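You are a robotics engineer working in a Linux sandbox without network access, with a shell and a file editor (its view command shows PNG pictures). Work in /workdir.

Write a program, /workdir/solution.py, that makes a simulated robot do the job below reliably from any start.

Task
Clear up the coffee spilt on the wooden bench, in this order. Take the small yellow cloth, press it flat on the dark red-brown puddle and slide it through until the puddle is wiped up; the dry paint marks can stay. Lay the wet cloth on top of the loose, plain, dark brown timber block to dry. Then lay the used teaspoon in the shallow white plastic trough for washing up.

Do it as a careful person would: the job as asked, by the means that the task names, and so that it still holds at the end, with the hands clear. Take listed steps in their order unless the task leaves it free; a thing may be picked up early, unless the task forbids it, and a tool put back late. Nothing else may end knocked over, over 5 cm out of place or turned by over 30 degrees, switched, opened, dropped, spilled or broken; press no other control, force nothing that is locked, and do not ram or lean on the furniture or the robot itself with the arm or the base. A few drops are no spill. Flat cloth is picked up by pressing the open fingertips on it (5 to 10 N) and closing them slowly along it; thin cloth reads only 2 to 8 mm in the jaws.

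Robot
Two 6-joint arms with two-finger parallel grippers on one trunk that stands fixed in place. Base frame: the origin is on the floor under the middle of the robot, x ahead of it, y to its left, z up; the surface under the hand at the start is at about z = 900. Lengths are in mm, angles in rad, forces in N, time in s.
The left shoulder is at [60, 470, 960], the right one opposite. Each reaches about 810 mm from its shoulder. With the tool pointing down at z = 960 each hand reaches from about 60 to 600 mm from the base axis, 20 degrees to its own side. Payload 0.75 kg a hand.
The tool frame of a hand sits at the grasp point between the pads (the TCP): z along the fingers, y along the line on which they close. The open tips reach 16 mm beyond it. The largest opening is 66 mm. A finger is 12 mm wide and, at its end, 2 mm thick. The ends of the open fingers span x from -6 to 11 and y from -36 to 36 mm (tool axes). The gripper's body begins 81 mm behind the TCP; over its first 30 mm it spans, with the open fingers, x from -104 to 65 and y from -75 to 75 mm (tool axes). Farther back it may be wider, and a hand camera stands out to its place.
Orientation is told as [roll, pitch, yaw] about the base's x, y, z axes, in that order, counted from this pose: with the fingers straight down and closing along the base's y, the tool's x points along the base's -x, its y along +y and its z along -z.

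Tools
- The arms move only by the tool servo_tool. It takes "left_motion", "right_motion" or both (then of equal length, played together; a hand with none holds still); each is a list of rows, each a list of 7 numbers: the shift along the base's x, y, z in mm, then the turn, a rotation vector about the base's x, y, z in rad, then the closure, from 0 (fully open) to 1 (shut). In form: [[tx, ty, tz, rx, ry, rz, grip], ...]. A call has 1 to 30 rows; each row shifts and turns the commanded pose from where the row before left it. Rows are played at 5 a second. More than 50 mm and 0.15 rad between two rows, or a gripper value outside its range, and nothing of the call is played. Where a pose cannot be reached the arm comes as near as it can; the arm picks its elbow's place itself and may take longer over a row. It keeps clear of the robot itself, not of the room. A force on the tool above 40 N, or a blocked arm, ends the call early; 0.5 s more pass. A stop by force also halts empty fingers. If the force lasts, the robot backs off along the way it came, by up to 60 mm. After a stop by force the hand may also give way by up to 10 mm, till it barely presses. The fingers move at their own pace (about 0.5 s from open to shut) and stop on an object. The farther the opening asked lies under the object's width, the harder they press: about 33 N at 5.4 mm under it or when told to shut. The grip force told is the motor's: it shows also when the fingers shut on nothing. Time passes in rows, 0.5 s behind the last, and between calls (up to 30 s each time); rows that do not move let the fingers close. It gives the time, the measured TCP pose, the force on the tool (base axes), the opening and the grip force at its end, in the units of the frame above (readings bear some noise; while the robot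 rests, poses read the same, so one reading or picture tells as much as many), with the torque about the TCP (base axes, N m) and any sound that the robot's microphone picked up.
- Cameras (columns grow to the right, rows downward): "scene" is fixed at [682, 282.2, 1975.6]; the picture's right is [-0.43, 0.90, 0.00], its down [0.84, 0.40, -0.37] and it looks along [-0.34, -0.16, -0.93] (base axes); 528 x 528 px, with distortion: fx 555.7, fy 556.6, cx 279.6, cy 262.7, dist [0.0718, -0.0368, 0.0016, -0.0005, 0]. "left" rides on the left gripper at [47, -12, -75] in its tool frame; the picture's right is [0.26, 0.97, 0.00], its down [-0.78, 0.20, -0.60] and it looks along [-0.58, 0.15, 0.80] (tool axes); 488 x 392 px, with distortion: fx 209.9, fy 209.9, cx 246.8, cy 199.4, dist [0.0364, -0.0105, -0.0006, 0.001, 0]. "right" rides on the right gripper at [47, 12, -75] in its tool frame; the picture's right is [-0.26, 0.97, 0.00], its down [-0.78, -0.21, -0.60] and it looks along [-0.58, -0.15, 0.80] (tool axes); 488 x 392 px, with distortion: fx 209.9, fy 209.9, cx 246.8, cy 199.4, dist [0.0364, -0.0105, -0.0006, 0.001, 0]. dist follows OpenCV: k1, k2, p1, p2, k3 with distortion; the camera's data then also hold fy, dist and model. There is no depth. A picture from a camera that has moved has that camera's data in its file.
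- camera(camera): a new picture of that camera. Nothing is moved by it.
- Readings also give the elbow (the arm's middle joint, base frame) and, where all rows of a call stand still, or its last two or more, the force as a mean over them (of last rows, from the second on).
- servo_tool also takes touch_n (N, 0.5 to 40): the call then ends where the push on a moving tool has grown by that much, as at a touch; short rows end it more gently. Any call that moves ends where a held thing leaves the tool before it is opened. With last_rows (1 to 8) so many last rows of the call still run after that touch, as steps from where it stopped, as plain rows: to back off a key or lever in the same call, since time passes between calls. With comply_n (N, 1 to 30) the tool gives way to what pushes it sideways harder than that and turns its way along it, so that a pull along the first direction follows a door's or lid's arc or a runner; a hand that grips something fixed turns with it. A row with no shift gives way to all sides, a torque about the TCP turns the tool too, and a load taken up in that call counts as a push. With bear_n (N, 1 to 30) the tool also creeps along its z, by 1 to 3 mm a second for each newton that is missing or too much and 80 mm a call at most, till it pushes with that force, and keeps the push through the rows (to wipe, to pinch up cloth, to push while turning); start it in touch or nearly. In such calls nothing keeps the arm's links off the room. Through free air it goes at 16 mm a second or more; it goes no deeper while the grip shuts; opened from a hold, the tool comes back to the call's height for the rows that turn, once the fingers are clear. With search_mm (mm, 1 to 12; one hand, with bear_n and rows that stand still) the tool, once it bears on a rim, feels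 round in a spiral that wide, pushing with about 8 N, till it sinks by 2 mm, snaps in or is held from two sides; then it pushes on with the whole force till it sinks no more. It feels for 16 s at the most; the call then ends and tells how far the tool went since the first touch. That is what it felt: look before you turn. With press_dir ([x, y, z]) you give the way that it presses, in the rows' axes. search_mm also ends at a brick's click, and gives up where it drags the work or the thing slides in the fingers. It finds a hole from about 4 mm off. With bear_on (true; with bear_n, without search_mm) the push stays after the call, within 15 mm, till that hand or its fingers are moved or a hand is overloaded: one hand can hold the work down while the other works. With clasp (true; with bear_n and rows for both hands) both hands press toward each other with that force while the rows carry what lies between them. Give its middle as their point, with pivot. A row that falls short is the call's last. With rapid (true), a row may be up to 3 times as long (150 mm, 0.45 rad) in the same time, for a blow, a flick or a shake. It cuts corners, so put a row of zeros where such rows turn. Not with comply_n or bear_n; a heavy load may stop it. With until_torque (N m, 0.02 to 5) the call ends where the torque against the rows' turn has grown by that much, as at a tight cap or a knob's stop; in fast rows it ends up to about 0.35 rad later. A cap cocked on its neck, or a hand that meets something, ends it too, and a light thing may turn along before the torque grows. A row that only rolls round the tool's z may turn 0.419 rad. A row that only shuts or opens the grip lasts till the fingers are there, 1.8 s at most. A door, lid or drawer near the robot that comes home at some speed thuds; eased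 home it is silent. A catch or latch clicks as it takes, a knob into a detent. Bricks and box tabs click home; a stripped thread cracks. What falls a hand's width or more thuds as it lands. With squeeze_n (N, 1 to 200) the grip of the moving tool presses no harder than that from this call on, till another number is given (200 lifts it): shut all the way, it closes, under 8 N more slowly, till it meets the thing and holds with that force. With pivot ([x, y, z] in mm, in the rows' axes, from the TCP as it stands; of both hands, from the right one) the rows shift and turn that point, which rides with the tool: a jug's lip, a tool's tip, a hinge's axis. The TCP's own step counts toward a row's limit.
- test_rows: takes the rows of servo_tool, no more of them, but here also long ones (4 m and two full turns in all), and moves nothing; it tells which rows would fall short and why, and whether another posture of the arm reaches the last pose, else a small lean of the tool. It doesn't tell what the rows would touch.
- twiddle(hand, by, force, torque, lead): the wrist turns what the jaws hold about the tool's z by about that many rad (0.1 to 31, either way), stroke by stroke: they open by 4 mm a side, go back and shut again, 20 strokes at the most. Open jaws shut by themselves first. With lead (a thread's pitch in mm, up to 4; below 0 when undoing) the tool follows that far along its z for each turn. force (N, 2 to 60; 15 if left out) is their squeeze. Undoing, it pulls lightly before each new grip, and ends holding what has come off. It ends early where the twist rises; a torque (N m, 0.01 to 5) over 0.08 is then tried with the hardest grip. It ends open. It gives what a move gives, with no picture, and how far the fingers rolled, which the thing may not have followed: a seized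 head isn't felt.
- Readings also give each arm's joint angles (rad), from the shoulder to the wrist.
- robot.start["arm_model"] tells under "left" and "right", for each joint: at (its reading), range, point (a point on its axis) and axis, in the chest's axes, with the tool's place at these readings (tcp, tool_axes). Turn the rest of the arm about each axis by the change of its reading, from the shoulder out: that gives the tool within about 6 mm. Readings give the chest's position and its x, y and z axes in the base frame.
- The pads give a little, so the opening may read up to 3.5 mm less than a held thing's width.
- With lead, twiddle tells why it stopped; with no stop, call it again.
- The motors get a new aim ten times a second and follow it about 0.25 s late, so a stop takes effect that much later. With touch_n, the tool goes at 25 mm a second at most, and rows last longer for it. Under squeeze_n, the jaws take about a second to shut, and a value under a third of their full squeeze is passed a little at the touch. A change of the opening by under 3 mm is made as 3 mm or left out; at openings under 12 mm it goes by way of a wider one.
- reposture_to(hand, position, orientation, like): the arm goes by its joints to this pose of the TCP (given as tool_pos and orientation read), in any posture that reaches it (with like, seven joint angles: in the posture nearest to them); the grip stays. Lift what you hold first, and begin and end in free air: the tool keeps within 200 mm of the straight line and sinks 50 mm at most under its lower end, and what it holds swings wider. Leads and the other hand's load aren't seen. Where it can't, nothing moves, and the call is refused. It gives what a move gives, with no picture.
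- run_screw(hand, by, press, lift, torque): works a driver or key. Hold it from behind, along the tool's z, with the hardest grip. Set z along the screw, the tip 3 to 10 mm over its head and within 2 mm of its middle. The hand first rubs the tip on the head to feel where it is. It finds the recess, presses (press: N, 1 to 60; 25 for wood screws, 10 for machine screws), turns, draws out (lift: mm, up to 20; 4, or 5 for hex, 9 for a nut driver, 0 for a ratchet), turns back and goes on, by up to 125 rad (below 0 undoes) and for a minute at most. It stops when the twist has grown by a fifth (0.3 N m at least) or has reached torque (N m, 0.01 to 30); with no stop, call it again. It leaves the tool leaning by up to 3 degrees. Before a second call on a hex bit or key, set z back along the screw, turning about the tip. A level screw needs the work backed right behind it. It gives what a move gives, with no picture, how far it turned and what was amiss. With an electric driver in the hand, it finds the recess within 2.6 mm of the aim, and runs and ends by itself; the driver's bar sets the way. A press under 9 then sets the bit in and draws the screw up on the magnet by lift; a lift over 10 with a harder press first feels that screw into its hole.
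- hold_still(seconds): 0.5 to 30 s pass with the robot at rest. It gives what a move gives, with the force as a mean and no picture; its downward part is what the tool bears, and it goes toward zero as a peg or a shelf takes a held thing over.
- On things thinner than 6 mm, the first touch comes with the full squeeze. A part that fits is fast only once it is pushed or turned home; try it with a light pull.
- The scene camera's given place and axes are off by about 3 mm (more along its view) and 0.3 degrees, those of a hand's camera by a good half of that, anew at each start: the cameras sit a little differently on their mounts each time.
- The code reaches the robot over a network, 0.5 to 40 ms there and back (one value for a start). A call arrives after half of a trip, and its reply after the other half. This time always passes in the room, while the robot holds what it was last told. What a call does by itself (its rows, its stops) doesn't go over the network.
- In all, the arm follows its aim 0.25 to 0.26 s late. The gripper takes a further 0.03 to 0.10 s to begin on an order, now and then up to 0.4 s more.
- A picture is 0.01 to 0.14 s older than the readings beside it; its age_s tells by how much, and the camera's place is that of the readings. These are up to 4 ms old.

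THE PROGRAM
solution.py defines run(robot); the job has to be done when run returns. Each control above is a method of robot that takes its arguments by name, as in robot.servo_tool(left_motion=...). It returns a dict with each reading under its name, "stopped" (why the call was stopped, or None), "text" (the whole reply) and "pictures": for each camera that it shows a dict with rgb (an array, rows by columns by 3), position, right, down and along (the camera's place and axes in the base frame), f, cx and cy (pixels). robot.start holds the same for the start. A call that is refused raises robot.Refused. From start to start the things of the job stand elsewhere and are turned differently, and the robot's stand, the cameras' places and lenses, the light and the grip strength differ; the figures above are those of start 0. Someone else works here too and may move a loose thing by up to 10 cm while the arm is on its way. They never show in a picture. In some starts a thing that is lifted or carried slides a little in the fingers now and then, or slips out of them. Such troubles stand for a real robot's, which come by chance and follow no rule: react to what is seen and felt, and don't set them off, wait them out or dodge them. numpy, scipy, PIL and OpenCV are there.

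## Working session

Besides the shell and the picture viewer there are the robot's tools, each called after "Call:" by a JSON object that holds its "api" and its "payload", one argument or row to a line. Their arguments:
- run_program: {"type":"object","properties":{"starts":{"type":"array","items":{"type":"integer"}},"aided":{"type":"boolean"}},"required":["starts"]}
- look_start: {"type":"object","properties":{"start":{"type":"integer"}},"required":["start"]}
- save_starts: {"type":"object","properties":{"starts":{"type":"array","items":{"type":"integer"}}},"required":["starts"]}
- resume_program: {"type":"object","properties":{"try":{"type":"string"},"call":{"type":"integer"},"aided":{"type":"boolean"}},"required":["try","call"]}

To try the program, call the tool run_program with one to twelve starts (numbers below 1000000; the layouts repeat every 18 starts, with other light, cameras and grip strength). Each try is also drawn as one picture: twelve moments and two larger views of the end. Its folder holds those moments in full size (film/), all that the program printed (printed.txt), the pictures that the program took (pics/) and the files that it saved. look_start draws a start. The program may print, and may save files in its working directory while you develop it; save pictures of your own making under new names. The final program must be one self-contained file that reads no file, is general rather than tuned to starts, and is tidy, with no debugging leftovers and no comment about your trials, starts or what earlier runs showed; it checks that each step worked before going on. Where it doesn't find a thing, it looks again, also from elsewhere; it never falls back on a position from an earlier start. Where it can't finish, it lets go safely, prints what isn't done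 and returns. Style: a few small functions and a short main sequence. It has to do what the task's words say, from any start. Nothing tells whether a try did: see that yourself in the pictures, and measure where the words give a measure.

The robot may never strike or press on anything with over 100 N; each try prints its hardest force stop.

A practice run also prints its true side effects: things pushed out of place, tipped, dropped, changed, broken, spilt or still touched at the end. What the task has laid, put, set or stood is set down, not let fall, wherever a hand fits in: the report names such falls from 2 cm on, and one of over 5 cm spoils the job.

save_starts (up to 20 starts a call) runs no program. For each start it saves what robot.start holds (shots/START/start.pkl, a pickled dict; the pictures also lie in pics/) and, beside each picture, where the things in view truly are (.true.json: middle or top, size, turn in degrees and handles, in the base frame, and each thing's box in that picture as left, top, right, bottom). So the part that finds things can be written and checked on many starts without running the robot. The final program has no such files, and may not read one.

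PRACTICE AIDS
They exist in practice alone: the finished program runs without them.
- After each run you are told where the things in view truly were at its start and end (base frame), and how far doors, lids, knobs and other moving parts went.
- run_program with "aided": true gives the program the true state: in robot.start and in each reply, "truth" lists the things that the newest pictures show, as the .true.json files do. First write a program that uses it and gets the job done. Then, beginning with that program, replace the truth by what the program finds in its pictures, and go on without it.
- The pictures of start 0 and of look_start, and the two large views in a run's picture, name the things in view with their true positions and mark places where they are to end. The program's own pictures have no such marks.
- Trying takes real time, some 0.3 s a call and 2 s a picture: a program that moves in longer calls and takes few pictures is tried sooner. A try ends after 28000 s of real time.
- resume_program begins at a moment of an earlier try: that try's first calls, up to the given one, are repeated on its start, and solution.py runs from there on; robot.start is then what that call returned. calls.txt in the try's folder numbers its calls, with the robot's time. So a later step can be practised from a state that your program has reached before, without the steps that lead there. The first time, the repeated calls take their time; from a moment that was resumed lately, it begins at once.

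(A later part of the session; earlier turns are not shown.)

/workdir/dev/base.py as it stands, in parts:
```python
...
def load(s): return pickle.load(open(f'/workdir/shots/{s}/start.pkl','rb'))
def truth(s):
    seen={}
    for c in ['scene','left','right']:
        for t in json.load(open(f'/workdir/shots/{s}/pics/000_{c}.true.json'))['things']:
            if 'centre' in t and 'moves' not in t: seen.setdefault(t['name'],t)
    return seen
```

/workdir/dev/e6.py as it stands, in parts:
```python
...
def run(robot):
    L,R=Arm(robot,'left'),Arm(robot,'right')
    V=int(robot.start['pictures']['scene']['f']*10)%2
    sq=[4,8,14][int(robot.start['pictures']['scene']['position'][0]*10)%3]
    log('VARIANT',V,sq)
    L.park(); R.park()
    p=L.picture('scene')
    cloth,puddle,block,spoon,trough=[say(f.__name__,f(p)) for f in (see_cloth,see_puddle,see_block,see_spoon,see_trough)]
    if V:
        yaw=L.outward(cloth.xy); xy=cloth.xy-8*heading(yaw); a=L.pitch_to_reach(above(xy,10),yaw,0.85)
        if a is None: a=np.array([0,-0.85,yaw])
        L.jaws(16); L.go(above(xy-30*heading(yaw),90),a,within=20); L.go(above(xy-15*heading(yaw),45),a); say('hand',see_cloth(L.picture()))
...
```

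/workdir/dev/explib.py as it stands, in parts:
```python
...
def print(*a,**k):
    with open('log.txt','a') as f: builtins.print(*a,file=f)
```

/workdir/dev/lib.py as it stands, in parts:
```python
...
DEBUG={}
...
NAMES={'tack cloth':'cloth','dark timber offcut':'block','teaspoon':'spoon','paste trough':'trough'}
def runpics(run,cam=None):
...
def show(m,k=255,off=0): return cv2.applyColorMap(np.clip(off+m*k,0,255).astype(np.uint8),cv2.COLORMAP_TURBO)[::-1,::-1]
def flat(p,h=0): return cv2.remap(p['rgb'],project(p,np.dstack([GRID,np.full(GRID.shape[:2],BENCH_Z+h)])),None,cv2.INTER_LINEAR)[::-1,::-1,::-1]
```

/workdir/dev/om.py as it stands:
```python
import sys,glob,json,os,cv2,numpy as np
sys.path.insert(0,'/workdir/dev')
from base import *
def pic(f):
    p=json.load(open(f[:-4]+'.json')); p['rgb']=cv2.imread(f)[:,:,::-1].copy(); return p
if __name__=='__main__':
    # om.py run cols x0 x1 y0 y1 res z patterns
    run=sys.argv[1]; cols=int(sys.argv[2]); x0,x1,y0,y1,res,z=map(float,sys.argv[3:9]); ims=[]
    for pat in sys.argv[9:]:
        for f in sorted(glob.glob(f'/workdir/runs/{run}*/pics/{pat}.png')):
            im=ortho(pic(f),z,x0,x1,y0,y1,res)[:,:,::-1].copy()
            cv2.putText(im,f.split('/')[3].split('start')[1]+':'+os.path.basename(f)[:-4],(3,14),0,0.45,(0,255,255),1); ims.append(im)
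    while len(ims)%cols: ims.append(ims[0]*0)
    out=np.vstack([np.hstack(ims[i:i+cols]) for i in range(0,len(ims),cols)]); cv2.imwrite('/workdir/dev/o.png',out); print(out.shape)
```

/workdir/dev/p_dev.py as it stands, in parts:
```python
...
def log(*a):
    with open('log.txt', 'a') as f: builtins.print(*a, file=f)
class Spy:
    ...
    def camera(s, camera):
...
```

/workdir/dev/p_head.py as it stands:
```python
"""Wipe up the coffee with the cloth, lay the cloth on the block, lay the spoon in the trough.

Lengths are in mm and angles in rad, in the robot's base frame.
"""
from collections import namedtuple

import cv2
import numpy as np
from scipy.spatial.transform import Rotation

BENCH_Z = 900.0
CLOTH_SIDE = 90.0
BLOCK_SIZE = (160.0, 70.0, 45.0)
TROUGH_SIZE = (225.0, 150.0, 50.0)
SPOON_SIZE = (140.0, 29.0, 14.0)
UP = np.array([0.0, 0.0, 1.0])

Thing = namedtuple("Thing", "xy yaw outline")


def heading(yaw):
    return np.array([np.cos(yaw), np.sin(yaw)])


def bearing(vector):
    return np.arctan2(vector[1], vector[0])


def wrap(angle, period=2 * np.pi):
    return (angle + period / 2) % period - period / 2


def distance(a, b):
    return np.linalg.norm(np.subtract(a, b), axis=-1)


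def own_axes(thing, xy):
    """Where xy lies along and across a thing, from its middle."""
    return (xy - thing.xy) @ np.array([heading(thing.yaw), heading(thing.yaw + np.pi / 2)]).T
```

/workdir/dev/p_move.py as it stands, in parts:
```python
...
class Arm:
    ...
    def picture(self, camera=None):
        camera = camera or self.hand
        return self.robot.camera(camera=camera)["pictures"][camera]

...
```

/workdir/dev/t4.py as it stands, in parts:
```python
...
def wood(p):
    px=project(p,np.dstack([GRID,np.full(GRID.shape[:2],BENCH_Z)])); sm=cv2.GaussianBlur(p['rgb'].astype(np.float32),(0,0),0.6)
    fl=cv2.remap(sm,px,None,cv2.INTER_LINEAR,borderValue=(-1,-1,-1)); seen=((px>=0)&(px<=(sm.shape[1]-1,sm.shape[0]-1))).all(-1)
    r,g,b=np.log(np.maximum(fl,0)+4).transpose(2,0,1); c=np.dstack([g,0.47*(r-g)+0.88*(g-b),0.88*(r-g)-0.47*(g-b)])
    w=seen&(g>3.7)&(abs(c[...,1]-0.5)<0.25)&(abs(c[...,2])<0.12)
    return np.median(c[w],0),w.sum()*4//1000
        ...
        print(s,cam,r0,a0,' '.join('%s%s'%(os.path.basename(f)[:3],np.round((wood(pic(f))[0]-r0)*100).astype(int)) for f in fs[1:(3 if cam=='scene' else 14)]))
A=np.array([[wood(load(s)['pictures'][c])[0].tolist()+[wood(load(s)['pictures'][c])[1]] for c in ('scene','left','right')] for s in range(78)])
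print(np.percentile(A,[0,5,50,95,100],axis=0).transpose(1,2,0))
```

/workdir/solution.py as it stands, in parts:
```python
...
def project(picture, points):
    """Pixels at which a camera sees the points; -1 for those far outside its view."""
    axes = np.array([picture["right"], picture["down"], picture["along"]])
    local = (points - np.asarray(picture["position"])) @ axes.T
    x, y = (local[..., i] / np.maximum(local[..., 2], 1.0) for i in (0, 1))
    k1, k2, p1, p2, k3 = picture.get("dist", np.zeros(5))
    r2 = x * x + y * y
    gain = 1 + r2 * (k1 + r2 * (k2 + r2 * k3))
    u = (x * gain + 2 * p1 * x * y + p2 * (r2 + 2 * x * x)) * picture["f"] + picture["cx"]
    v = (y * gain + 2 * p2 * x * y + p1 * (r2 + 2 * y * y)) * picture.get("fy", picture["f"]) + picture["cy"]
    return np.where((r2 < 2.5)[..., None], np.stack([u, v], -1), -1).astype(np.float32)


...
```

```bash
cd /workdir/dev; cp p_see.py p_see_old.py; cat > p_see.py <<'E'
# ---------------------------------------------------------------- seeing

PIXEL = 2.0
GRID = np.mgrid[120:900:PIXEL, -500:800:PIXEL].transpose(1, 2, 0)


def project(picture, points):
    """Pixels at which a camera sees the points; -1 for those far outside its view."""
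    axes = np.array([picture["right"], picture["down"], picture["along"]])
    local = (points - np.asarray(picture["position"])) @ axes.T
    x, y = (local[..., i] / np.maximum(local[..., 2], 1.0) for i in (0, 1))
    k1, k2, p1, p2, k3 = picture.get("dist", np.zeros(5))
    r2 = x * x + y * y
    gain = 1 + r2 * (k1 + r2 * (k2 + r2 * k3))
    u = (x * gain + 2 * p1 * x * y + p2 * (r2 + 2 * x * x)) * picture["f"] + picture["cx"]
    v = (y * gain + 2 * p2 * x * y + p1 * (r2 + 2 * y * y)) * picture.get("fy", picture["f"]) + picture["cy"]
    return np.where((r2 < 2.5)[..., None], np.stack([u, v], -1), -1).astype(np.float32)


def lay_flat(picture, height):
    """Log brightness, saturation and hue on a level plane over the bench; black where it is out of view."""
    pixels = project(picture, np.dstack([GRID, np.full(GRID.shape[:2], BENCH_Z + height)]))
    smooth = cv2.GaussianBlur(picture["rgb"].astype(np.float32), (0, 0), 0.6)
    r, g, b = np.log(cv2.remap(smooth, pixels, None, cv2.INTER_LINEAR) + 4).transpose(2, 0, 1)
    return np.dstack([g, 0.47 * (r - g) + 0.88 * (g - b), 0.88 * (r - g) - 0.47 * (g - b)])


def wood_colour(colours, guess, leeway):
    alike = (abs(colours - guess) < leeway).all(-1)
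    return np.median(colours[alike], axis=0) if area(alike) > 10000 else np.array(guess)


def ramp(values, none, full):
    return np.clip((values - none) / (full - none), 0, 1).astype(np.float32)


def disc(diameter):
    size = int(diameter / PIXEL) | 1
    return cv2.getStructuringElement(cv2.MORPH_ELLIPSE, (size, size))


def opened(mask, diameter):
    return cv2.morphologyEx(mask.astype(np.uint8), cv2.MORPH_OPEN, disc(diameter)) > 0


def grown(mask, by):
    return cv2.dilate(mask.astype(np.uint8), disc(2 * by)) > 0


def area(mask):
    return mask.sum() * PIXEL ** 2


def patches(mask, least):
    """The connected patches of a mask that have the least area, the largest first."""
    _, labels, stats, _ = cv2.connectedComponentsWithStats(mask.astype(np.uint8))
    areas = stats[1:, cv2.CC_STAT_AREA] * PIXEL ** 2
    return [labels == i + 1 for i in np.argsort(-areas) if areas[i] >= least]


class Camera:
    def __init__(self, robot, name):
        self.robot, self.name = robot, name
        self.wood = wood_colour(lay_flat(robot.start["pictures"][name], 0), (4.6, 0.5, 0), (0.9, 0.25, 0.12))

    def look(self):
        return {**self.robot.camera(camera=self.name)["pictures"][self.name], "wood": self.wood}


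class View:
    """A picture laid flat, with its colours told against the bench's own wood.

    That takes out light and colour cast: light is brighter than the wood, rich is more
    saturated, and red is a hue towards red, away from yellow.
    """

    def __init__(self, picture, height=0.0):
        colours = lay_flat(picture, height)
        colours -= wood_colour(colours, picture["wood"], (0.7, 0.1, 0.05))
        self.light, self.rich, self.red = colours.transpose(2, 0, 1)
        self.black = ramp(self.light, -0.5, -0.9) * ramp(self.rich, -0.15, -0.25)
        self.yellow = (self.rich > 0.1) & (self.red < -0.06) & (self.light > -0.8)
        self.wood = (self.light > -1.1) & (abs(self.red) < 0.07) & (abs(self.rich - 0.13) < 0.25)
        bare = GRID[np.any([GRID[..., 0] < 0, *patches(opened(self.wood & (self.light > -0.5), 14), 8000)], axis=0)]
        self.bench = ((GRID >= bare.min(0, initial=1e4)) & (GRID <= bare.max(0, initial=-1e4))).all(-1)


OFFSETS = np.mgrid[-150:151:PIXEL, -150:151:PIXEL].transpose(1, 2, 0)


def cover(likeness, shape):
    """The mean likeness under a shape, for each place of the shape."""
    return cv2.filter2D(likeness.astype(np.float32), -1, shape / shape.sum(), borderType=cv2.BORDER_REPLICATE)


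def standing_out(likeness, shape, whole):
    return np.maximum(cover(likeness, shape) - cover(likeness, grown(shape, 11) & ~whole), 0)


def best_pose(rate, least, turn):
    """The pose that rates highest, if that is over the least; rate gives a map of scores and a footprint."""
    best = None
    for yaw in np.arange(0, turn, np.radians(4)):
        score, footprint = rate(*own_axes(Thing(0, yaw, None), OFFSETS).transpose(2, 0, 1))
        cell = np.unravel_index(score.argmax(), score.shape)
        if score[cell] > least:
            best, least = Thing(GRID[cell], yaw, GRID[cell] + OFFSETS[footprint]), score[cell]
    DEBUG['score'] = least
    return best


def see_box(picture, size, colour):
    """A box's footprint has its colour both at the level of its top and at that of its foot.

    Where the hand or the cloth is in the way, the picture counts neither for nor against it.
    """
    top, foot = View(picture, size[2]), View(picture)
    at_top, at_foot = (np.maximum(colour(view), np.maximum(view.black, view.yellow) / 2) for view in (top, foot))
    likeness = np.minimum(at_top, np.maximum(at_foot, ramp(foot.light, -0.5, -0.8)))

    def rate(along, across):
        footprint = (abs(along) <= size[0] / 2) & (abs(across) <= size[1] / 2)
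        return standing_out(likeness, footprint, footprint), footprint

    return best_pose(rate, DEBUG.get('least', 0.3), np.pi)


def see_block(picture):
    return see_box(picture, BLOCK_SIZE, lambda view: ramp(view.red, 0.02, 0.06) * ramp(view.red, 0.3, 0.2)
                   * ramp(view.rich, -0.25, -0.15) * ramp(view.light, -1.3, -0.9))


def see_trough(picture):
    return see_box(picture, TROUGH_SIZE, lambda view: ramp(view.rich + 2 * view.red, -0.06, -0.16)
                   * ramp(view.light, -1.1, -0.8) * ramp(view.red, -0.16, -0.11))


def see_spoon(picture):
    """The spoon is slim and grey with wood round it; unlike a paint mark, its bowl mirrors light and dark."""
    view = View(picture, SPOON_SIZE[2] / 2)
    grey = ramp(view.rich, 0.05, -0.25) * ramp(view.red, -0.2, -0.12) * ramp(view.light, -1.1, -0.7)
    slim = cv2.morphologyEx(grey, cv2.MORPH_TOPHAT, disc(40))
    dark = cv2.morphologyEx(view.light, cv2.MORPH_BLACKHAT, disc(30))
    mirror = slim * ramp(cv2.dilate(dark, disc(14)), 0.25, 0.5)

    def rate(along, across):
        bowl = np.hypot((along - 47) / 23, across / 14) <= 1
        handle = (abs(along + 24) <= 44) & (abs(across) <= 3.5)
        whole = bowl | handle
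        free = ramp(cover(view.wood, grown(bowl, 16) & ~grown(whole, 5)), 0.3, 0.8)
        return np.sqrt(standing_out(slim, handle, whole) * standing_out(mirror, bowl, whole)) * free, whole

    return best_pose(rate, DEBUG.get('least', 0.25), 2 * np.pi)


def see_cloth(picture, height=0.0):
    view = View(picture, height + 4)
    for patch in patches(opened(view.yellow, 10), 1500)[:1]:
        xy, _, angle = cv2.minAreaRect(GRID[patch].astype(np.float32))
        return Thing(np.array(xy), np.radians(angle), GRID[patch])


def see_puddle(picture):
    view = View(picture)
    for patch in patches((view.red > 0.18) & (view.rich > 0.2) & (view.light < -0.7), 300):
        if view.wood[grown(patch, 20) & ~grown(patch, 8)].mean() > 0.7:
            return Thing(GRID[patch].mean(0), 0.0, GRID[patch])


E
cat >> lib.py <<'E'
class Fake:
    def __init__(s,p,name): s.start={'pictures':{name:p}}
def with_wood(p,p0=None): return {**p,'wood':Camera(Fake(p0 or p,'c'),'c').wood}
_w={}
def rpic(f):
    f0=os.path.dirname(f)+'/000_'+f.split('_')[-1]
    if f0 not in _w: _w[f0]=with_wood(pic(f0))['wood']
    return {**pic(f),'wood':_w[f0]}
FIND={'block':(see_block,180),'trough':(see_trough,180),'spoon':(see_spoon,360),'cloth':(see_cloth,90),'puddle':(see_puddle,360)}
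E
cat > tsee.py <<'E'
from lib import *
from multiprocessing import Pool
cv2.setNumThreads(1)
DEBUG['least']=0.05
def one(s):
    p=with_wood(load(s)['pictures']['scene']); t=truth(s); out=[]
    for k in range(s%18,78,18):
        for n,v in truth(k).items(): t.setdefault(n,v)
    t={NAMES[k]:v for k,v in t.items() if k in NAMES}
    t['puddle']={'centre':[400,t['cloth']['centre'][1]+26],'yaw':0}
    for n,(f,per) in FIND.items():
        if len(sys.argv)>1 and n not in sys.argv[1:]: continue
        if n not in t: continue
        t0=time.time(); r=f(p); dt=time.time()-t0
        if r is None: out.append((n,s,999,0,0,dt,None)); continue
        e=r.xy-t[n]['centre'][:2]; a=wrap(np.degrees(r.yaw)-t[n].get('yaw',0),per); sc=DEBUG.pop('score',None) or 4*len(r.outline)
        out.append((n,s,np.hypot(*e),abs(a),float(sc),dt,r.xy))
    return out
R=sum(Pool(os.cpu_count()).map(one,range(78)),[])
for n in FIND:
    v=[r for r in R if r[0]==n]
    if not v: continue
    good=[r for r in v if r[2]<20 and r[3]<12]
    print(n,len(good),'/',len(v),'err',np.percentile([r[2] for r in good],[50,90,100]),'score',np.percentile([r[4] for r in good],[0,5,10,50,100]),'t %.2f'%np.mean([r[5] for r in v]))
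    print('   bad:',' '.join('%d(%.0f,%.0f° %.2f%s)'%(r[1],r[2],r[3],r[4],'' if r[6] is None or r[2]<60 else ' @%d,%d'%tuple(r[6])) for r in v if not(r[2]<20 and r[3]<12)))
E
nproc; time python3 tsee.py
```

```text
2
block 76 / 78 err [ 5.92 10.14 16.16] score [0.41 0.55 0.6  0.79 0.92] t 0.81
   bad: 12(29,17° 0.56) 31(395,79° 0.38 @610,798)
trough 68 / 74 err [ 8.03 14.62 19.42] score [0.53 0.55 0.57 0.66 0.84] t 0.81
   bad: 10(21,0° 0.61) 18(52,89° 0.56) 29(48,89° 0.54) 52(25,0° 0.62) 68(29,1° 0.66) 76(20,2° 0.59)
spoon 76 / 78 err [ 6.4  10.82 18.03] score [0.28 0.32 0.35 0.47 0.65] t 3.78
   bad: 38(22,3° 0.25) 74(574,79° 0.27 @836,254)
cloth 78 / 78 err [ 6.04 10.01 19.  ] score [8216.  8506.8 8606.  8900.  9288. ] t 0.04
   bad: 
puddle 78 / 78 err [ 5.84 10.42 15.08] score [ 744.   970.6 1038.  1540.  2008. ] t 0.05
   bad: 
real	3m40.937s
user	6m50.960s
sys	0m4.172s
```

```bash
cd /workdir/dev; cat >> lib.py <<'E'
_bp=best_pose
def best_pose(rate,least,turn):
    fp=[0,None]
    def r2(a,c):
        s,f=rate(a,c)
        if DEBUG.get('true') is not None:
            m=np.where(distance(GRID,DEBUG['true'][:2])>130,s,0); 
            if m.max()>fp[0]: fp[:]=[float(m.max()),GRID[np.unravel_index(m.argmax(),m.shape)]]
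        return s,f
    r=_bp(r2,least,turn); DEBUG['fp']=fp; return r
E
cat > trun.py <<'E'
from lib import *
from multiprocessing import Pool
cv2.setNumThreads(1)
DEBUG['least']=0.05
# trun.py run name cams [nmin nmax]
name=sys.argv[2]; cams=sys.argv[3].split(',')
def one(a):
    run,n,f,t,e=a; p=rpic(f); fn,per=FIND[name]; tt=t[name]; DEBUG['true']=tt['centre']
    if e['camera']!='scene' and distance(p['position'][:2],tt['centre'][:2])>220: return ''
    r=fn(p,tt['centre'][2]-904 if tt['centre'][2]>935 else 0) if name=='cloth' else fn(p)
    s='%s:%d%s '%(run.split('start')[1],n,e['camera'][0])
    if name in('cloth','spoon'): s+='z%d '%(tt['centre'][2]-900)
    if r is None: return s+'None'
    d=r.xy-tt['centre'][:2]; s+='(%d,%d) %d°'%(*d,wrap(np.degrees(r.yaw)-tt.get('yaw',0),per))
    if name=='cloth': return s+' a%d'%(4*len(r.outline))
    return s+' %.2f fp%.2f'%(DEBUG['score'],DEBUG['fp'][0])+('@%d,%d'%tuple(DEBUG['fp'][1]) if DEBUG['fp'][0]>0.25 else '')
L=list(runpics(sys.argv[1],cams))
if len(sys.argv)>4:
    by={}
    for a in L: by.setdefault(a[0],[]).append(a)
    L=[v[int(i)] for v in by.values() for i in sys.argv[4].split(',') if -len(v)<=int(i)<len(v)]
print(name,' | '.join(x for x in Pool(2).map(one,L) if x))
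E
python3 trun.py 011 trough scene 0,-1; python3 trun.py 011 block scene 0,-4,-1;  python3 trun.py 011 block left; python3 trun.py 011 trough right; python3 trun.py 011 cloth left,scene
```

```text
trough 0:4s (-8,-3) 1° 0.58 fp0.34@146,272 | 0:133s (-8,-5) 1° 0.58 fp0.34@146,274 | 12:3s (-3,2) 1° 0.82 fp0.38@314,-392 | 12:89s (-3,2) 1° 0.82 fp0.39@314,-392 | 3:3s (7,2) 0° 0.58 fp0.41@120,464 | 3:117s (7,2) 0° 0.58 fp0.40@120,450 | 4:3s (-2,8) -2° 0.78 fp0.47@306,-460 | 4:116s (-2,8) -2° 0.78 fp0.47@306,-460 | 8:4s (-10,9) 0° 0.67 fp0.39@120,464 | 8:132s (-10,9) 0° 0.67 fp0.38@120,464 | 9:4s (-4,1) -1° 0.76 fp0.44@122,-422 | 9:81s (-8,1) -1° 0.76 fp0.45@122,-422
block 0:4s (-2,0) 1° 0.80 fp0.26@726,-130 | 0:95s (4,6) -7° 0.36 fp0.26@724,-122 | 0:133s (2,4) -3° 0.38 fp0.26@724,-122 | 12:3s (-4,-1) 1° 0.85 fp0.29@696,-210 | 12:76s (-4,-1) 1° 0.84 fp0.28@694,-184 | 12:89s (-6,-1) 1° 0.35 fp0.29@696,-210 | 3:3s (9,6) -3° 0.83 fp0.24 | 3:73s (7,4) 1° 0.43 fp0.25 | 3:117s (9,6) -3° 0.34 fp0.24 | 4:3s (1,6) 0° 0.65 fp0.30@688,-278 | 4:70s (-1,4) 4° 0.33 fp0.29@690,-300 | 4:116s (345,-726) -32° 0.29 fp0.29@688,-290 | 8:4s (3,7) 1° 0.83 fp0.22 | 8:86s (1,5) 1° 0.57 fp0.20 | 8:132s (1,9) 5° 0.37 fp0.23 | 9:4s (-9,3) -1° 0.85 fp0.25@694,-234 | 9:67s (-9,3) -1° 0.84 fp0.25 | 9:81s (-9,3) -1° 0.46 fp0.24
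block 0:32l (282,-240) 13° 0.26 fp0.26@590,200 | 0:86l (150,10) 69° 0.27 fp0.27@458,450 | 0:93l (-8,-2) -3° 0.30 fp0.26@530,568 | 12:22l (420,-81) -71° 0.25 fp0.25@776,316 | 12:26l (368,-85) -67° 0.25 fp0.25@724,312 | 12:31l (228,-57) -35° 0.25 fp0.25 | 12:79l (-22,-29) 1° 0.45 fp0.25 | 12:86l (-196,363) 33° 0.27 fp0.27@160,760 | 3:72l (151,-56) 17° 0.23 fp0.23 | 3:79l (31,-378) -19° 0.30 fp0.30@452,78 | 4:69l (-45,74) -4° 0.24 fp0.23 | 4:76l (-3,-8) 0° 0.33 fp0.30@306,-52 | 4:85l (-187,-586) -40° 0.25 fp0.25 | 8:24l (497,-59) -19° 0.31 fp0.31@784,226 | 8:27l (393,-73) -19° 0.22 fp0.22 | 8:32l (399,-117) -31° 0.25 fp0.25@686,168 | 8:85l (-45,-15) 1° 0.31 fp0.26@390,420 | 8:92l (423,425) 85° 0.60 fp0.60@710,710 | 8:102l (483,-543) 73° 0.28 fp0.28@770,-258 | 8:106l (71,-331) -51° 0.21 fp0.21 | 8:110l (227,-87) -3° 0.20 fp0.20 | 8:113l (67,-257) -27° 0.25 fp0.25 | 8:116l (219,-143) -7° 0.25 fp0.25@506,142 | 8:121l (237,-139) -7° 0.26 fp0.26@524,146 | 8:129l (247,-91) 1° 0.28 fp0.28@534,194 | 9:20l (507,-219) -5° 0.23 fp0.23 | 9:70l (-1,-5) -9° 0.37 fp0.25@492,452 | 9:78l (3,1) -1° 0.41 fp0.30@642,188
trough 0:101r (124,681) -47° 0.38 fp0.38@448,418 | 0:122r (34,-7) 21° 0.33 fp0.25@274,-480 | 0:129r (30,-27) -3° 0.29 fp0.23
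cloth 0:4s z2 (-3,-4) 0° a8804 | 0:9l z2 None | 0:19s z2 (-1,0) 0° a8444 | 0:24l z2 (-7,3) -7° a7316 | 0:27l z2 (-4,5) -2° a6420 | 0:32l z105 None | 0:56s z156 None | 0:70s z155 None | 0:82s z153 None | 0:83s z153 None | 0:86l z127 None | 0:87s z127 None | 0:93l z54 (-8,1) -14° a6004 | 0:95s z54 (2,0) -7° a5764 | 0:96s z54 (1,0) -8° a5740 | 0:123s z54 (3,0) -6° a5732 | 0:133s z54 (2,0) -6° a5752 | 12:3s z2 (-5,-3) 0° a8596 | 12:8l z2 (-17,3) 1° a3388 | 12:18s z2 (-3,-1) -1° a7996 | 12:22l z2 (-2,6) 0° a6688 | 12:26l z2 (-2,7) 0° a5672 | 12:31l z111 None | 12:53s z158 None | 12:64s z162 None | 12:75s z162 None | 12:76s z162 None | 12:79l z137 None | 12:80s z137 None | 12:86l z58 (4,-6) -20° a2616 | 12:88s z58 (7,-13) -27° a2476 | 12:89s z58 (7,-12) -27° a2420 | 3:3s z2 (6,-1) 0° a9236 | 3:9l z2 (-11,7) -2° a5540 | 3:14l z2 None | 3:19l z98 None | 3:42s z135 (14,18) -32° a1740 | 3:55s z126 None | 3:68s z128 None | 3:69s z128 None | 3:72l z104 None | 3:73s z104 (8,9) -12° a3544 | 3:79l z52 (0,4) 3° a5052 | 3:81s z52 (8,4) -7° a5232 | 3:82s z52 (7,4) -7° a5292 | 3:117s z52 (5,2) 0° a5400 | 4:3s z2 (-5,2) 0° a8712 | 4:7l z2 (-2,3) 2° a3676 | 4:10l z2 None | 4:15l z81 None | 4:39s z135 None | 4:52s z134 None | 4:65s z135 None | 4:66s z135 None | 4:69l z105 None | 4:70s z105 (-2,-15) 0° a1936 | 4:76l z55 (-7,-1) -26° a5904 | 4:78s z55 (0,11) -39° a4932 | 4:79s z55 (-1,12) -38° a4852 | 4:85l z55 None | 4:116s z55 (-2,14) -36° a5456 | 8:4s z2 (-1,5) 0° a8812 | 8:9l z2 (-21,2) -2° a2612 | 8:19s z2 (0,4) -5° a8488 | 8:24l z2 (-1,1) -3° a7080 | 8:27l z2 (0,4) 0° a6476 | 8:32l z97 None | 8:56s z142 None | 8:69s z143 None | 8:81s z142 None | 8:82s z142 None | 8:85l z115 None | 8:86s z116 (19,14) -45° a2564 | 8:92l z56 (-1,3) -25° a5144 | 8:94s z56 (5,8) -27° a5052 | 8:95s z56 (5,8) -28°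 a5052 | 8:102l z56 None | 8:106l z56 None | 8:110l z56 None | 8:113l z56 None | 8:116l z56 None | 8:121l z56 None | 8:129l z56 None | 8:132s z56 (5,10) -28° a4940 | 9:4s z2 (-9,2) 0° a8756 | 9:9l z2 (-5,2) 0° a5736 | 9:15l z2 None | 9:20l z106 None | 9:40s z138 None | 9:53s z140 None | 9:66s z139 None | 9:67s z139 None | 9:70l z116 None | 9:71s z116 None | 9:78l z54 (13,0) 3° a4020 | 9:80s z54 (-5,-1) -45° a4744 | 9:81s z54 (-5,1) 36° a4236
```

```bash
cd /workdir/dev; python3 trun.py 011 spoon scene 0,-1; python3 trun.py 011 spoon left,right
```

```text
spoon 0:4s z7 (-3,-1) 0° 0.44 fp0.24 | 0:133s z11 (211,507) -139° 0.24 fp0.24 | 12:3s z7 (5,3) 1° 0.38 fp0.31@898,114 | 12:89s z7 (4,1) -2° 0.32 fp0.31@898,114 | 3:3s z7 (6,2) 1° 0.39 fp0.25@898,64 | 3:117s z7 (5,2) 1° 0.39 fp0.25 | 4:3s z7 (-1,8) -2° 0.42 fp0.28@898,4 | 4:116s z7 (1,9) -1° 0.49 fp0.28@898,8 | 8:4s z7 (1,7) -1° 0.54 fp0.27@520,250 | 8:132s z7 (2,8) -2° 0.53 fp0.27@520,250 | 9:4s z7 (-10,1) -1° 0.59 fp0.27@506,298 | 9:81s z7 (-10,1) -1° 0.58 fp0.26@506,298
spoon 0:101r z7 (-5,9) 0° 0.63 fp0.10 | 0:105r z7 (-15,25) 0° 0.37 fp0.11 | 0:109r z7 (-15,25) 0° 0.30 fp0.07 | 0:112r z7 (-16,27) 1° 0.27 fp0.09 | 0:114r z74 (-11,34) 5° 0.30 fp0.12 | 0:119r z59 (-12,29) 5° 0.30 fp0.12 | 0:122r z88 (122,-4) -87° 0.07 fp0.05 | 0:129r z11 None | 12:22l z7 (297,-125) -95° 0.24 fp0.24 | 12:26l z7 (169,109) -115° 0.16 fp0.16 | 12:31l z7 (101,17) 5° 0.12 fp0.10 | 12:79l z7 (232,107) -82° 0.23 fp0.23 | 12:86l z7 (238,171) 10° 0.20 fp0.20 | 3:88l z7 (4,4) -3° 0.53 fp0.10 | 3:91l z7 (0,8) -3° 0.47 fp0.12 | 3:94l z7 (53,64) 25° 0.28 fp0.11 | 3:98l z7 (-45,-4) -19° 0.09 fp0.05 | 3:101l z7 (187,108) -83° 0.18 fp0.18 | 3:105l z7 (23,30) 41° 0.20 fp0.16 | 3:113l z7 (-47,16) -63° 0.28 fp0.12 | 4:85l z7 (-5,2) 2° 0.62 fp0.07 | 4:88l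 z7 (-17,-14) 2° 0.31 fp0.08 | 4:92l z7 (-5,2) -178° 0.30 fp0.03 | 4:96l z8 (-18,-13) 5° 0.25 fp0.01 | 4:99l z81 (-37,-50) 8° 0.24 fp0.03 | 4:103l z85 (-37,-54) 8° 0.23 fp0.03 | 4:113l z7 (-15,-5) -1° 0.42 fp0.07 | 8:24l z7 (301,-125) 107° 0.20 fp0.20 | 8:27l z7 (319,-123) 107° 0.18 fp0.18 | 8:85l z7 (189,117) -57° 0.20 fp0.20 | 8:92l z7 (315,211) 31° 0.10 fp0.10 | 8:102l z7 (1,3) 3° 0.48 fp0.19 | 8:106l z7 (3,3) 3° 0.39 fp0.15 | 8:110l z7 (5,3) 3° 0.36 fp0.13 | 8:113l z7 (7,1) -173° 0.15 fp0.07 | 8:116l z81 (26,4) -178° 0.32 fp0.16 | 8:121l z84 (27,4) -178° 0.32 fp0.19 | 8:129l z7 (0,2) -2° 0.60 fp0.15 | 9:87r z7 (6,-7) -1° 0.55 fp0.19 | 9:93r z7 (8,-5) -1° 0.38 fp0.12 | 9:96r z7 (8,-5) -1° 0.35 fp0.14 | 9:100r z7 (9,-5) 173° 0.14 fp0.04 | 9:102r z79 (-20,-29) 1° 0.27 fp0.07 | 9:106r z59 (22,-15) 177° 0.26 fp0.08
```

```bash
cd /workdir/dev; cat > tsp.py <<'E'
from lib import *
from multiprocessing import Pool
cv2.setNumThreads(1)
OFF=np.mgrid[-94:95:2.,-94:95:2.].transpose(1,2,0)
def variants(view):
    grey = ramp(view.rich, 0.05, -0.25) * ramp(view.red, -0.2, -0.12) * ramp(view.light, -1.1, -0.7)
    slim = cv2.morphologyEx(grey, cv2.MORPH_TOPHAT, disc(40))
    bh = cv2.morphologyEx(view.light, cv2.MORPH_BLACKHAT, disc(30))
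    yield slim, slim * ramp(cv2.dilate(bh, disc(14)), 0.25, 0.5)
    yield slim, slim * cv2.dilate(ramp(bh,0.2,0.45)*ramp(view.light,0.1,-0.2), disc(18))
    yield slim, slim * cv2.dilate(ramp(bh,0.15,0.4)*ramp(view.rich,0.0,-0.15)*ramp(view.light,0.3,0.0), disc(18))
    g2 = ramp(view.rich, 0.02, -0.2) * ramp(view.red, -0.2, -0.12)
    s2 = cv2.morphologyEx(g2, cv2.MORPH_TOPHAT, disc(40))
    yield s2, s2 * cv2.dilate(ramp(bh,0.15,0.4)*ramp(view.rich,0.0,-0.15)*ramp(view.light,0.3,0.0), disc(18))
def one(a):
    if isinstance(a,int):
        p=with_wood(load(a)['pictures']['scene']); t={}
        for k in range(a%18,78,18):
            for n,v in truth(k).items(): t.setdefault(n,v)
        t=t['teaspoon']; name=str(a)
    else: p=rpic(a[2]); t=a[3]['spoon']; name='r'+a[0].split('start')[1]
    view=View(p,7); c=lambda m:m[:350,50:550]; G=c(GRID); d=distance(G,t['centre'][:2]); V=[(c(a),c(b)) for a,b in variants(view)]; out=np.zeros((len(V),4))
    for yaw in np.radians(t['yaw']+np.arange(2,360,8)):
        along,across=own_axes(Thing(0,yaw,None),OFF).transpose(2,0,1)
        bowl = np.hypot((along - 47) / 23, across / 14) <= 1; handle = (abs(along + 24) <= 44) & (abs(across) <= 3.5); whole=bowl|handle
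        free = ramp(cover(c(view.wood), grown(bowl, 16) & ~grown(whole, 5)), 0.3, 0.8); last=None
        for i,(slim,mirror) in enumerate(V):
            if slim is not last and (last is None or i==3): h=standing_out(slim,handle,whole); last=slim
            s=np.sqrt(h*standing_out(mirror,bowl,whole))*free
            out[i,0]=max(out[i,0],s[d<22].max()); m=np.where(d>130,s,0)
            if m.max()>out[i,1]: out[i,1:]=[m.max(),*G[np.unravel_index(m.argmax(),m.shape)]]
    return name,out
L={}
for a in runpics('011',['scene']): L.setdefault(a[0],a)
R=Pool(2).map(one,list(L.values())+list(range(0,78,2))+[31,29,13,5,7])
A=np.array([r[1] for r in R])
for i in range(A.shape[1]):
    print(i,'true',np.percentile(A[:,i,0],[0,5,20,50]),'false',np.percentile(A[:,i,1],[50,80,95,100]),'ratio',np.percentile(A[:,i,0]/A[:,i,1],[0,5,20,50]),' worst:',[(R[k][0],A[k,i].round(2).tolist()) for k in np.argsort(A[:,i,0]/A[:,i,1])[:3]])
E
time python3 tsp.py
```

```text
0 true [0.21 0.25 0.36 0.44] false [0.25 0.27 0.3  0.31] ratio [0.88 1.02 1.49 1.83]  worst: [('74', [0.21, 0.24, 670.0, -250.0]), ('48', [0.27, 0.31, 794.0, 324.0]), ('38', [0.23, 0.26, 818.0, 284.0])]
1 true [0.21 0.26 0.38 0.45] false [0.26 0.29 0.31 0.31] ratio [0.67 0.92 1.5  1.81]  worst: [('74', [0.21, 0.31, 670.0, -250.0]), ('38', [0.21, 0.28, 818.0, 284.0]), ('48', [0.26, 0.3, 794.0, 324.0])]
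2 true [0.22 0.27 0.4  0.46] false [0.22 0.26 0.29 0.32] ratio [0.7  1.06 1.77 2.04]  worst: [('74', [0.22, 0.31, 670.0, -250.0]), ('48', [0.26, 0.29, 240.0, -60.0]), ('30', [0.34, 0.32, 250.0, -62.0])]
3 true [0.27 0.33 0.46 0.53] false [0.24 0.29 0.34 0.41] ratio [1.02 1.14 1.61 2.22]  worst: [('20', [0.34, 0.33, 394.0, 598.0]), ('48', [0.32, 0.29, 238.0, -62.0]), ('12', [0.44, 0.39, 492.0, -270.0])]
real	2m8.885s
user	3m47.669s
sys	0m0.946s
```

```bash
cd /workdir/dev; cat > t5.py <<'E'
from lib import *
cols=[]
for s,n in [(0,9),(3,9),(4,7),(8,9),(12,8),(12,86),(3,79),(12,88)]:
    f=glob.glob(f'/workdir/runs/011_start{s}/pics/{n:03d}_*.png')[0]; p=rpic(f)
    t=[a[3] for a in runpics(f'011_start{s}') if a[1]==n and a[0].endswith(f'start{s}')][0]['cloth']['centre']; h=4 if t[2]<920 else 55
    v=View(p,h); i=int((900-t[0])/2); j=int((800-t[1])/2); c=lambda m: cv2.resize(np.ascontiguousarray(m[max(i-50,0):max(i-50,0)+100,j-50:j+50]),(200,200),interpolation=cv2.INTER_NEAREST)
    cols.append(np.vstack([c(flat(p,h)),c(show(v.rich,250,128)),c(show(v.red,600,128)),c(show(v.yellow*1.0))]))
cv2.imwrite('o.png',np.hstack(cols))
E
python3 t5.py
```

```text
(no output)
```

View /workdir/dev/o.png

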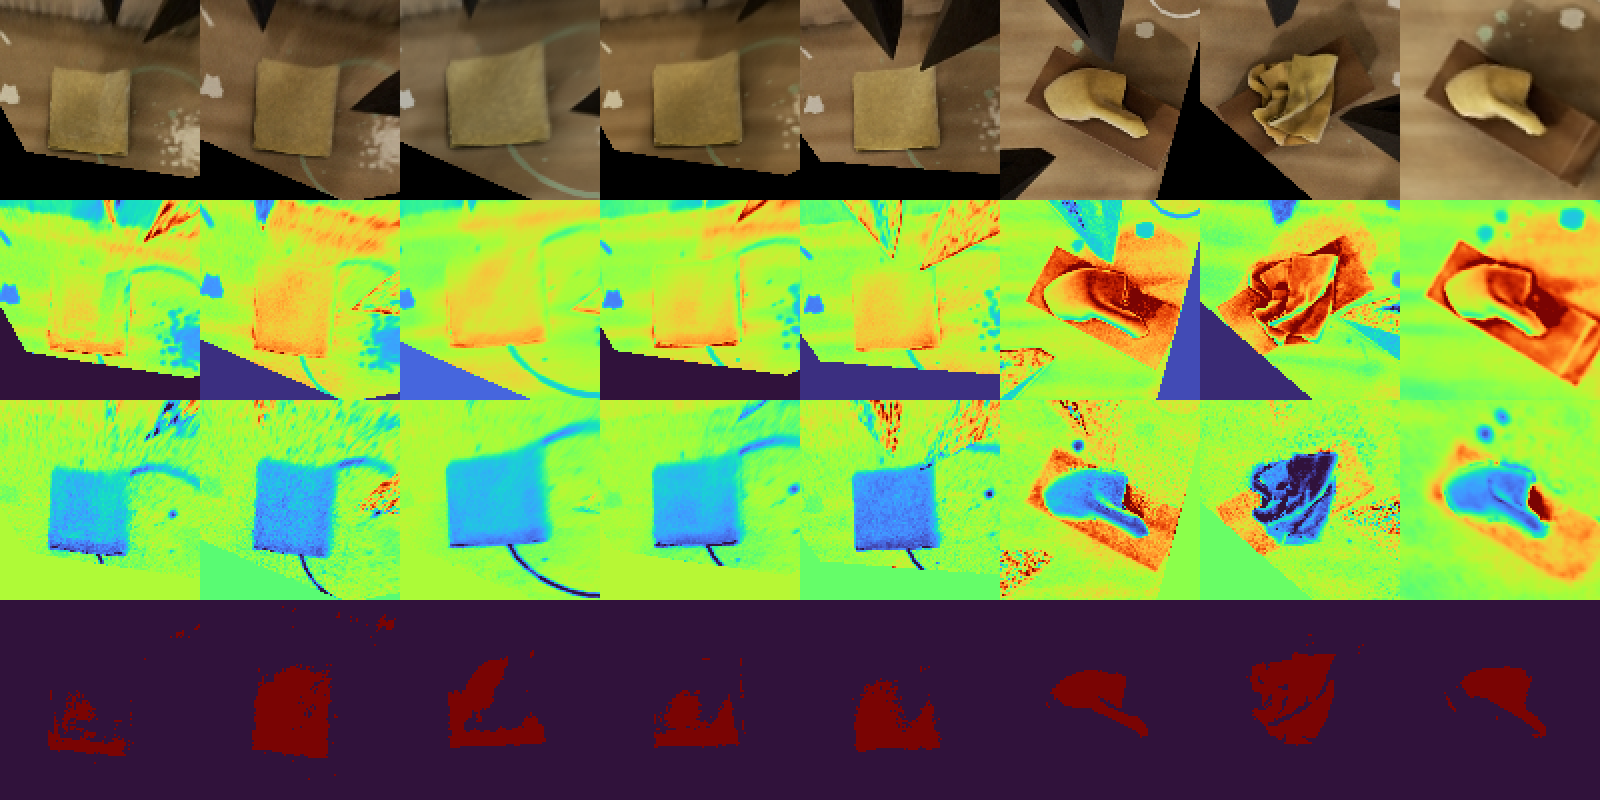

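```bash
cd /workdir/dev; cat > t5.py <<'E'
from lib import *
cols=[]
for run,n,t,h in [('011_start12',53,(400,248),0),('011_start3',42,(400,198),0),('011_start8',56,(400,198),0),('011_start8',69,(400,198),0),('011_start9',53,(400,248),0),('011_start4',52,(400,198),0),('011_start0',133,(324,-263),10),('011_start0',129,(324,-263),10)]:
    f=glob.glob(f'/workdir/runs/{run}/pics/{n:03d}_*.png')[0]; p=rpic(f)
    v=View(p,h); i=int((900-t[0])/2); j=int((800-t[1])/2); c=lambda m: cv2.resize(np.ascontiguousarray(m[max(i-65,0):max(i-65,0)+130,j-65:j+65]),(195,195),interpolation=cv2.INTER_NEAREST)
    bh=cv2.morphologyEx(v.light, cv2.MORPH_BLACKHAT, disc(30)); th=cv2.morphologyEx(v.rich, cv2.MORPH_TOPHAT, disc(30))
    cols.append(np.vstack([c(flat(p,h)),c(show(bh,400)),c(show(th,700)),c(show(v.red,1000,128))]))
cv2.imwrite('o.png',np.hstack(cols))
E
python3 t5.py
```

```text
(no output)
```

View /workdir/dev/o.png

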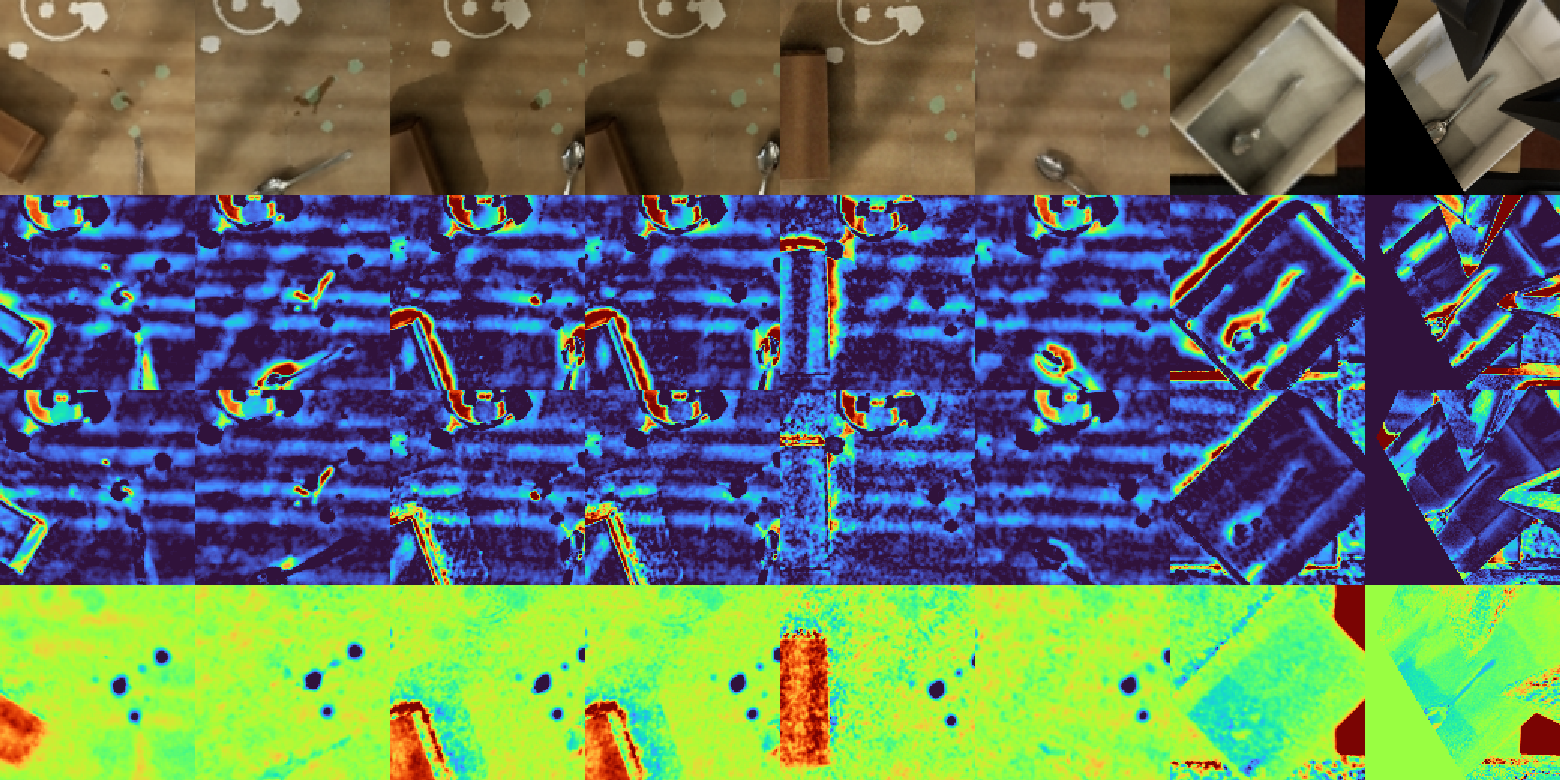

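```bash
cd /workdir/runs; grep -rh -i "spill" --include=*.txt . | sort | uniq -c | cut -c1-300; cat 011_start0/printed.txt | head -5 | cut -c1-400; sed -n '8,42p' 011_start3/log.txt | cut -c1-150; tail -32 011_start0/log.txt | cut -c1-140
```

```text
3 PIC 1 scene ['run', 'run', '<module>']
   SAW see_cloth (array([728., 171.]), 0, None)
   SAW see_puddle (array([407., 205.]), 0, None)
   SAW see_block (array([430., 462.]), 120, np.float32(0.8328354))
   SAW see_spoon (array([ 810., -148.]), 268, np.float32(0.38984233))
   SAW see_trough (array([ 290., -126.]), 92, np.float32(0.6117844))
pinch [705.3 190.6] [  0.  -41.3 -41.1]
4 l t11 18 d [ 355 -487 -132] -> [690 210 984] [  0 -41 -40] F [-25   8  -6] w 66.0 g 0.2 
5 l t12 2 d [  8 -13 -39] -> [698 197 949] [  0 -41 -42] F [ 4 -1  5] w 66.0 g 0.1 
6 l t13 1 d [-1  0 -4] -> [698 197 939] [  0 -41 -41] F [-10   3   0] w 66.0 g 0.1 
7 l t14 1 d [0 0 6] -> [697 197 939] [  0 -41 -41] F [2 0 2] w 66.0 g 0.1 
8 PIC 2 left ['run', 'run', '<module>']
   SAW hand (array([706., 178.]), 86, None)
9 l t15 3 d [  8  -6 -24] -> [703 191 922] [  0 -41 -41] F [-24   9  -1] w 66.0 g 0.0 
10 l t16 1 d [ 2 -1 -7] -> [705 190 915] [  0 -41 -41] F [-24   8  -1] w 66.0 g 0.2 
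11 l t18 10 d [0 0 0] -> [709 189 903] [  1 -43 -41] F [11 -2 12] w 65.5 g 0.1 bear_n=6 
12 PIC 3 left ['run', 'run', '<module>']
13 l t28 12 d [0 0 0] -> [710 186 902] [  1 -44 -41] F [10 -2 12] w 6.2 g 5.0 bear_n=6 squeeze_n=200 
14 l t31 6 d [-11  10  50] -> [694 197 908] [ -1 -40 -41] F [19 -8 -5] w 3.4 g 22.0 
15 l t32 4 d [-34  33 102] -> [ 666  227 1015] [  0 -42 -41] F [24 -8  3] w 3.4 g 22.4 
16 PIC 4 left ['run', 'run', '<module>']
      TRUE cloth [675, 218, 998] 1037.0 0.16 spread 7 low 1005
wipe yaw -37.34329244432074 80
17 l t34 7 d [-189  -76  -28] -> [ 466  164 1010] [  1  -2 -38] F [-17  14  -9] w 3.4 g 21.7 
18 l t35 1 d [  3  -5 -25] -> [467 159 990] [  0   0 -37] F [ 2 -2  6] w 3.4 g 21.8 
19 l t37 6 d [-27  21 -74] -> [441 178 908] [  0   1 -37] F [ 12 -10   5] w 3.4 g 21.8 
20 l t37 1 d [0 2 8] -> [439 180 909] [  0   1 -37] F [ 15 -11   2] w 3.4 g 21.9 
21 l t39 5 d [0 0 0] -> [439 180 907] [  0   0 -37] F [ 12 -10   9] w 3.4 g 21.7 bear_n=4 
22 l t42 11 d [-87  67   0] -> [355 245 904] [  0  -1 -37] F [ 12 -12   8] w 3.1 g 22.1 bear_n=4 
23 l t43 6 d [ 0  0 81] -> [351 248 970] [  0   1 -37] F [ 1 -2 -9] w 3.1 g 22.0 
24 l t44 2 d [ 4 -3 15] -> [355 245 985] [  0  -1 -37] F [ 1 -2 -8] w 3.1 g 22.2 
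25 l t46 5 d [123 -75   0] -> [475 171 995] [  0  -2 -37] F [-17  12  -7] w 3.1 g 22.6 
26 l t46 1 d [  2  -1 -10] -> [479 170 985] [  0   0 -37] F [-20  13  -8] w 3.1 g 22.0 
27 l t48 6 d [-30  22 -69] -> [450 191 907] [  0   1 -37] F [ 16 -12   4] w 3.1 g 22.1 
28 l t49 1 d [-1  1  9] -> [450 193 911] [  0   1 -38] F [ 15 -10  -2] w 3.1 g 21.7 
91 r t151 3 d [0 0 0] -> [284  11 901] [ -1  -1 116] F [ 7 15 14] w 6.2 g 8.1 squeeze_n=8 
92 r t152 1 d [0 0 0] -> [284  11 901] [ -1  -1 116] F [ 8 14 14] w 6.2 g 8.1 
93 PIC 19 right ['run', 'run', '<module>']
      TRUE spoon [294, -7, 907] -65.0 14 
94 r t153 5 d [ 0  0 74] -> [283  10 968] [  0   0 116] F [-11 -23  -8] w 6.2 g 7.9 
95 PIC 20 right ['run', 'run', '<module>']
      TRUE spoon [293, -8, 974] -65.0 15 
96 r t154 1 d [0 0 0] -> [283  10 969] [  0   0 116] F [-10 -23  -8] w 6.2 g 8.2 
97 r t154 1 d [30  0  0] -> [311   9 969] [  0   0 116] F [-13 -26  -9] w 6.2 g 7.9 
98 r t155 1 d [-30   0   0] -> [284   9 952] [  1   1 116] F [13 28  6] w 6.2 g 8.4 
99 PIC 21 right ['run', 'run', '<module>']
      TRUE spoon [294, -9, 959] -65.0 16 
100 r t161 24 d [  35 -281   28] -> [ 315 -263  996] [ -4  -1 -43] F [10 10  3] w 6.2 g 8.3 
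101 r t161 1 d [  0  -4 -16] -> [ 315 -267  982] [ -1   0 -45] F [11 10  3] w 6.2 g 8.6 
102 PIC 22 right ['run', 'run', '<module>']
      TRUE spoon [306, -260, 988] 135.0 12 
103 PIC 23 scene ['run', 'run', '<module>']
104 r t163 5 d [  1   1 -60] -> [ 316 -266  931] [  2   0 -44] F [2 1 6] w 6.2 g 8.0 
105 r t164 1 d [ 0  0 -9] -> [ 316 -267  921] [  0   0 -44] F [0 0 5] w 6.2 g 7.8 
106 r t166 10 d [0 0 0] -> [ 316 -267  914] [  0   0 -44] F [2 2 6] w 6.2 g 8.5 bear_n=2 
107 r t168 3 d [0 0 0] -> [ 316 -267  912] [  0   0 -44] F [1 1 3] w 30.1 g 0.0 
108 r t169 6 d [ 0  0 78] -> [ 315 -267  977] [ -2   0 -44] F [ 1  0 -8] w 30.1 g 0.0 
109 PIC 24 right ['run', 'run', '<module>']
      TRUE spoon [305, -263, 911] 135.0 13 
110 r t171 3 d [ 0  0 33] -> [ 316 -266 1011] [ -2   0 -44] F [ 1 -2 -9] w 30.1 g 0.0 
111 r t174 13 d [  11 -429  109] -> [ 328 -693 1129] [  2   0 -41] F [-10  10 -12] w 30.1 g 0.0 
112 PIC 25 scene ['run', 'run', '<module>']
113 r t176 1 d [0 0 0] -> [ 328 -694 1129] [  2   1 -41] F [-11   9 -12] w 0.0 g 18.3 squeeze_n=8 
114 r t177 1 d [0 0 0] -> [ 328 -694 1129] [  2   1 -41] F [-7  5 -6] w 0.0 g 18.8 
115 r t178 1 d [0 0 0] -> [ 329 -695 1129] [  2   0 -41] F [ 0 -2  4] w 29.9 g 0.0 
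116 r t179 1 d [0 0 0] -> [ 329 -695 1129] [  2   0 -40] F [-1  2  0] w 0.0 g 26.2 squeeze_n=200 
117 r t180 1 d [0 0 0] -> [ 329 -695 1129] [  2   0 -40] F [-1  2  0] w 0.0 g 25.4 
```

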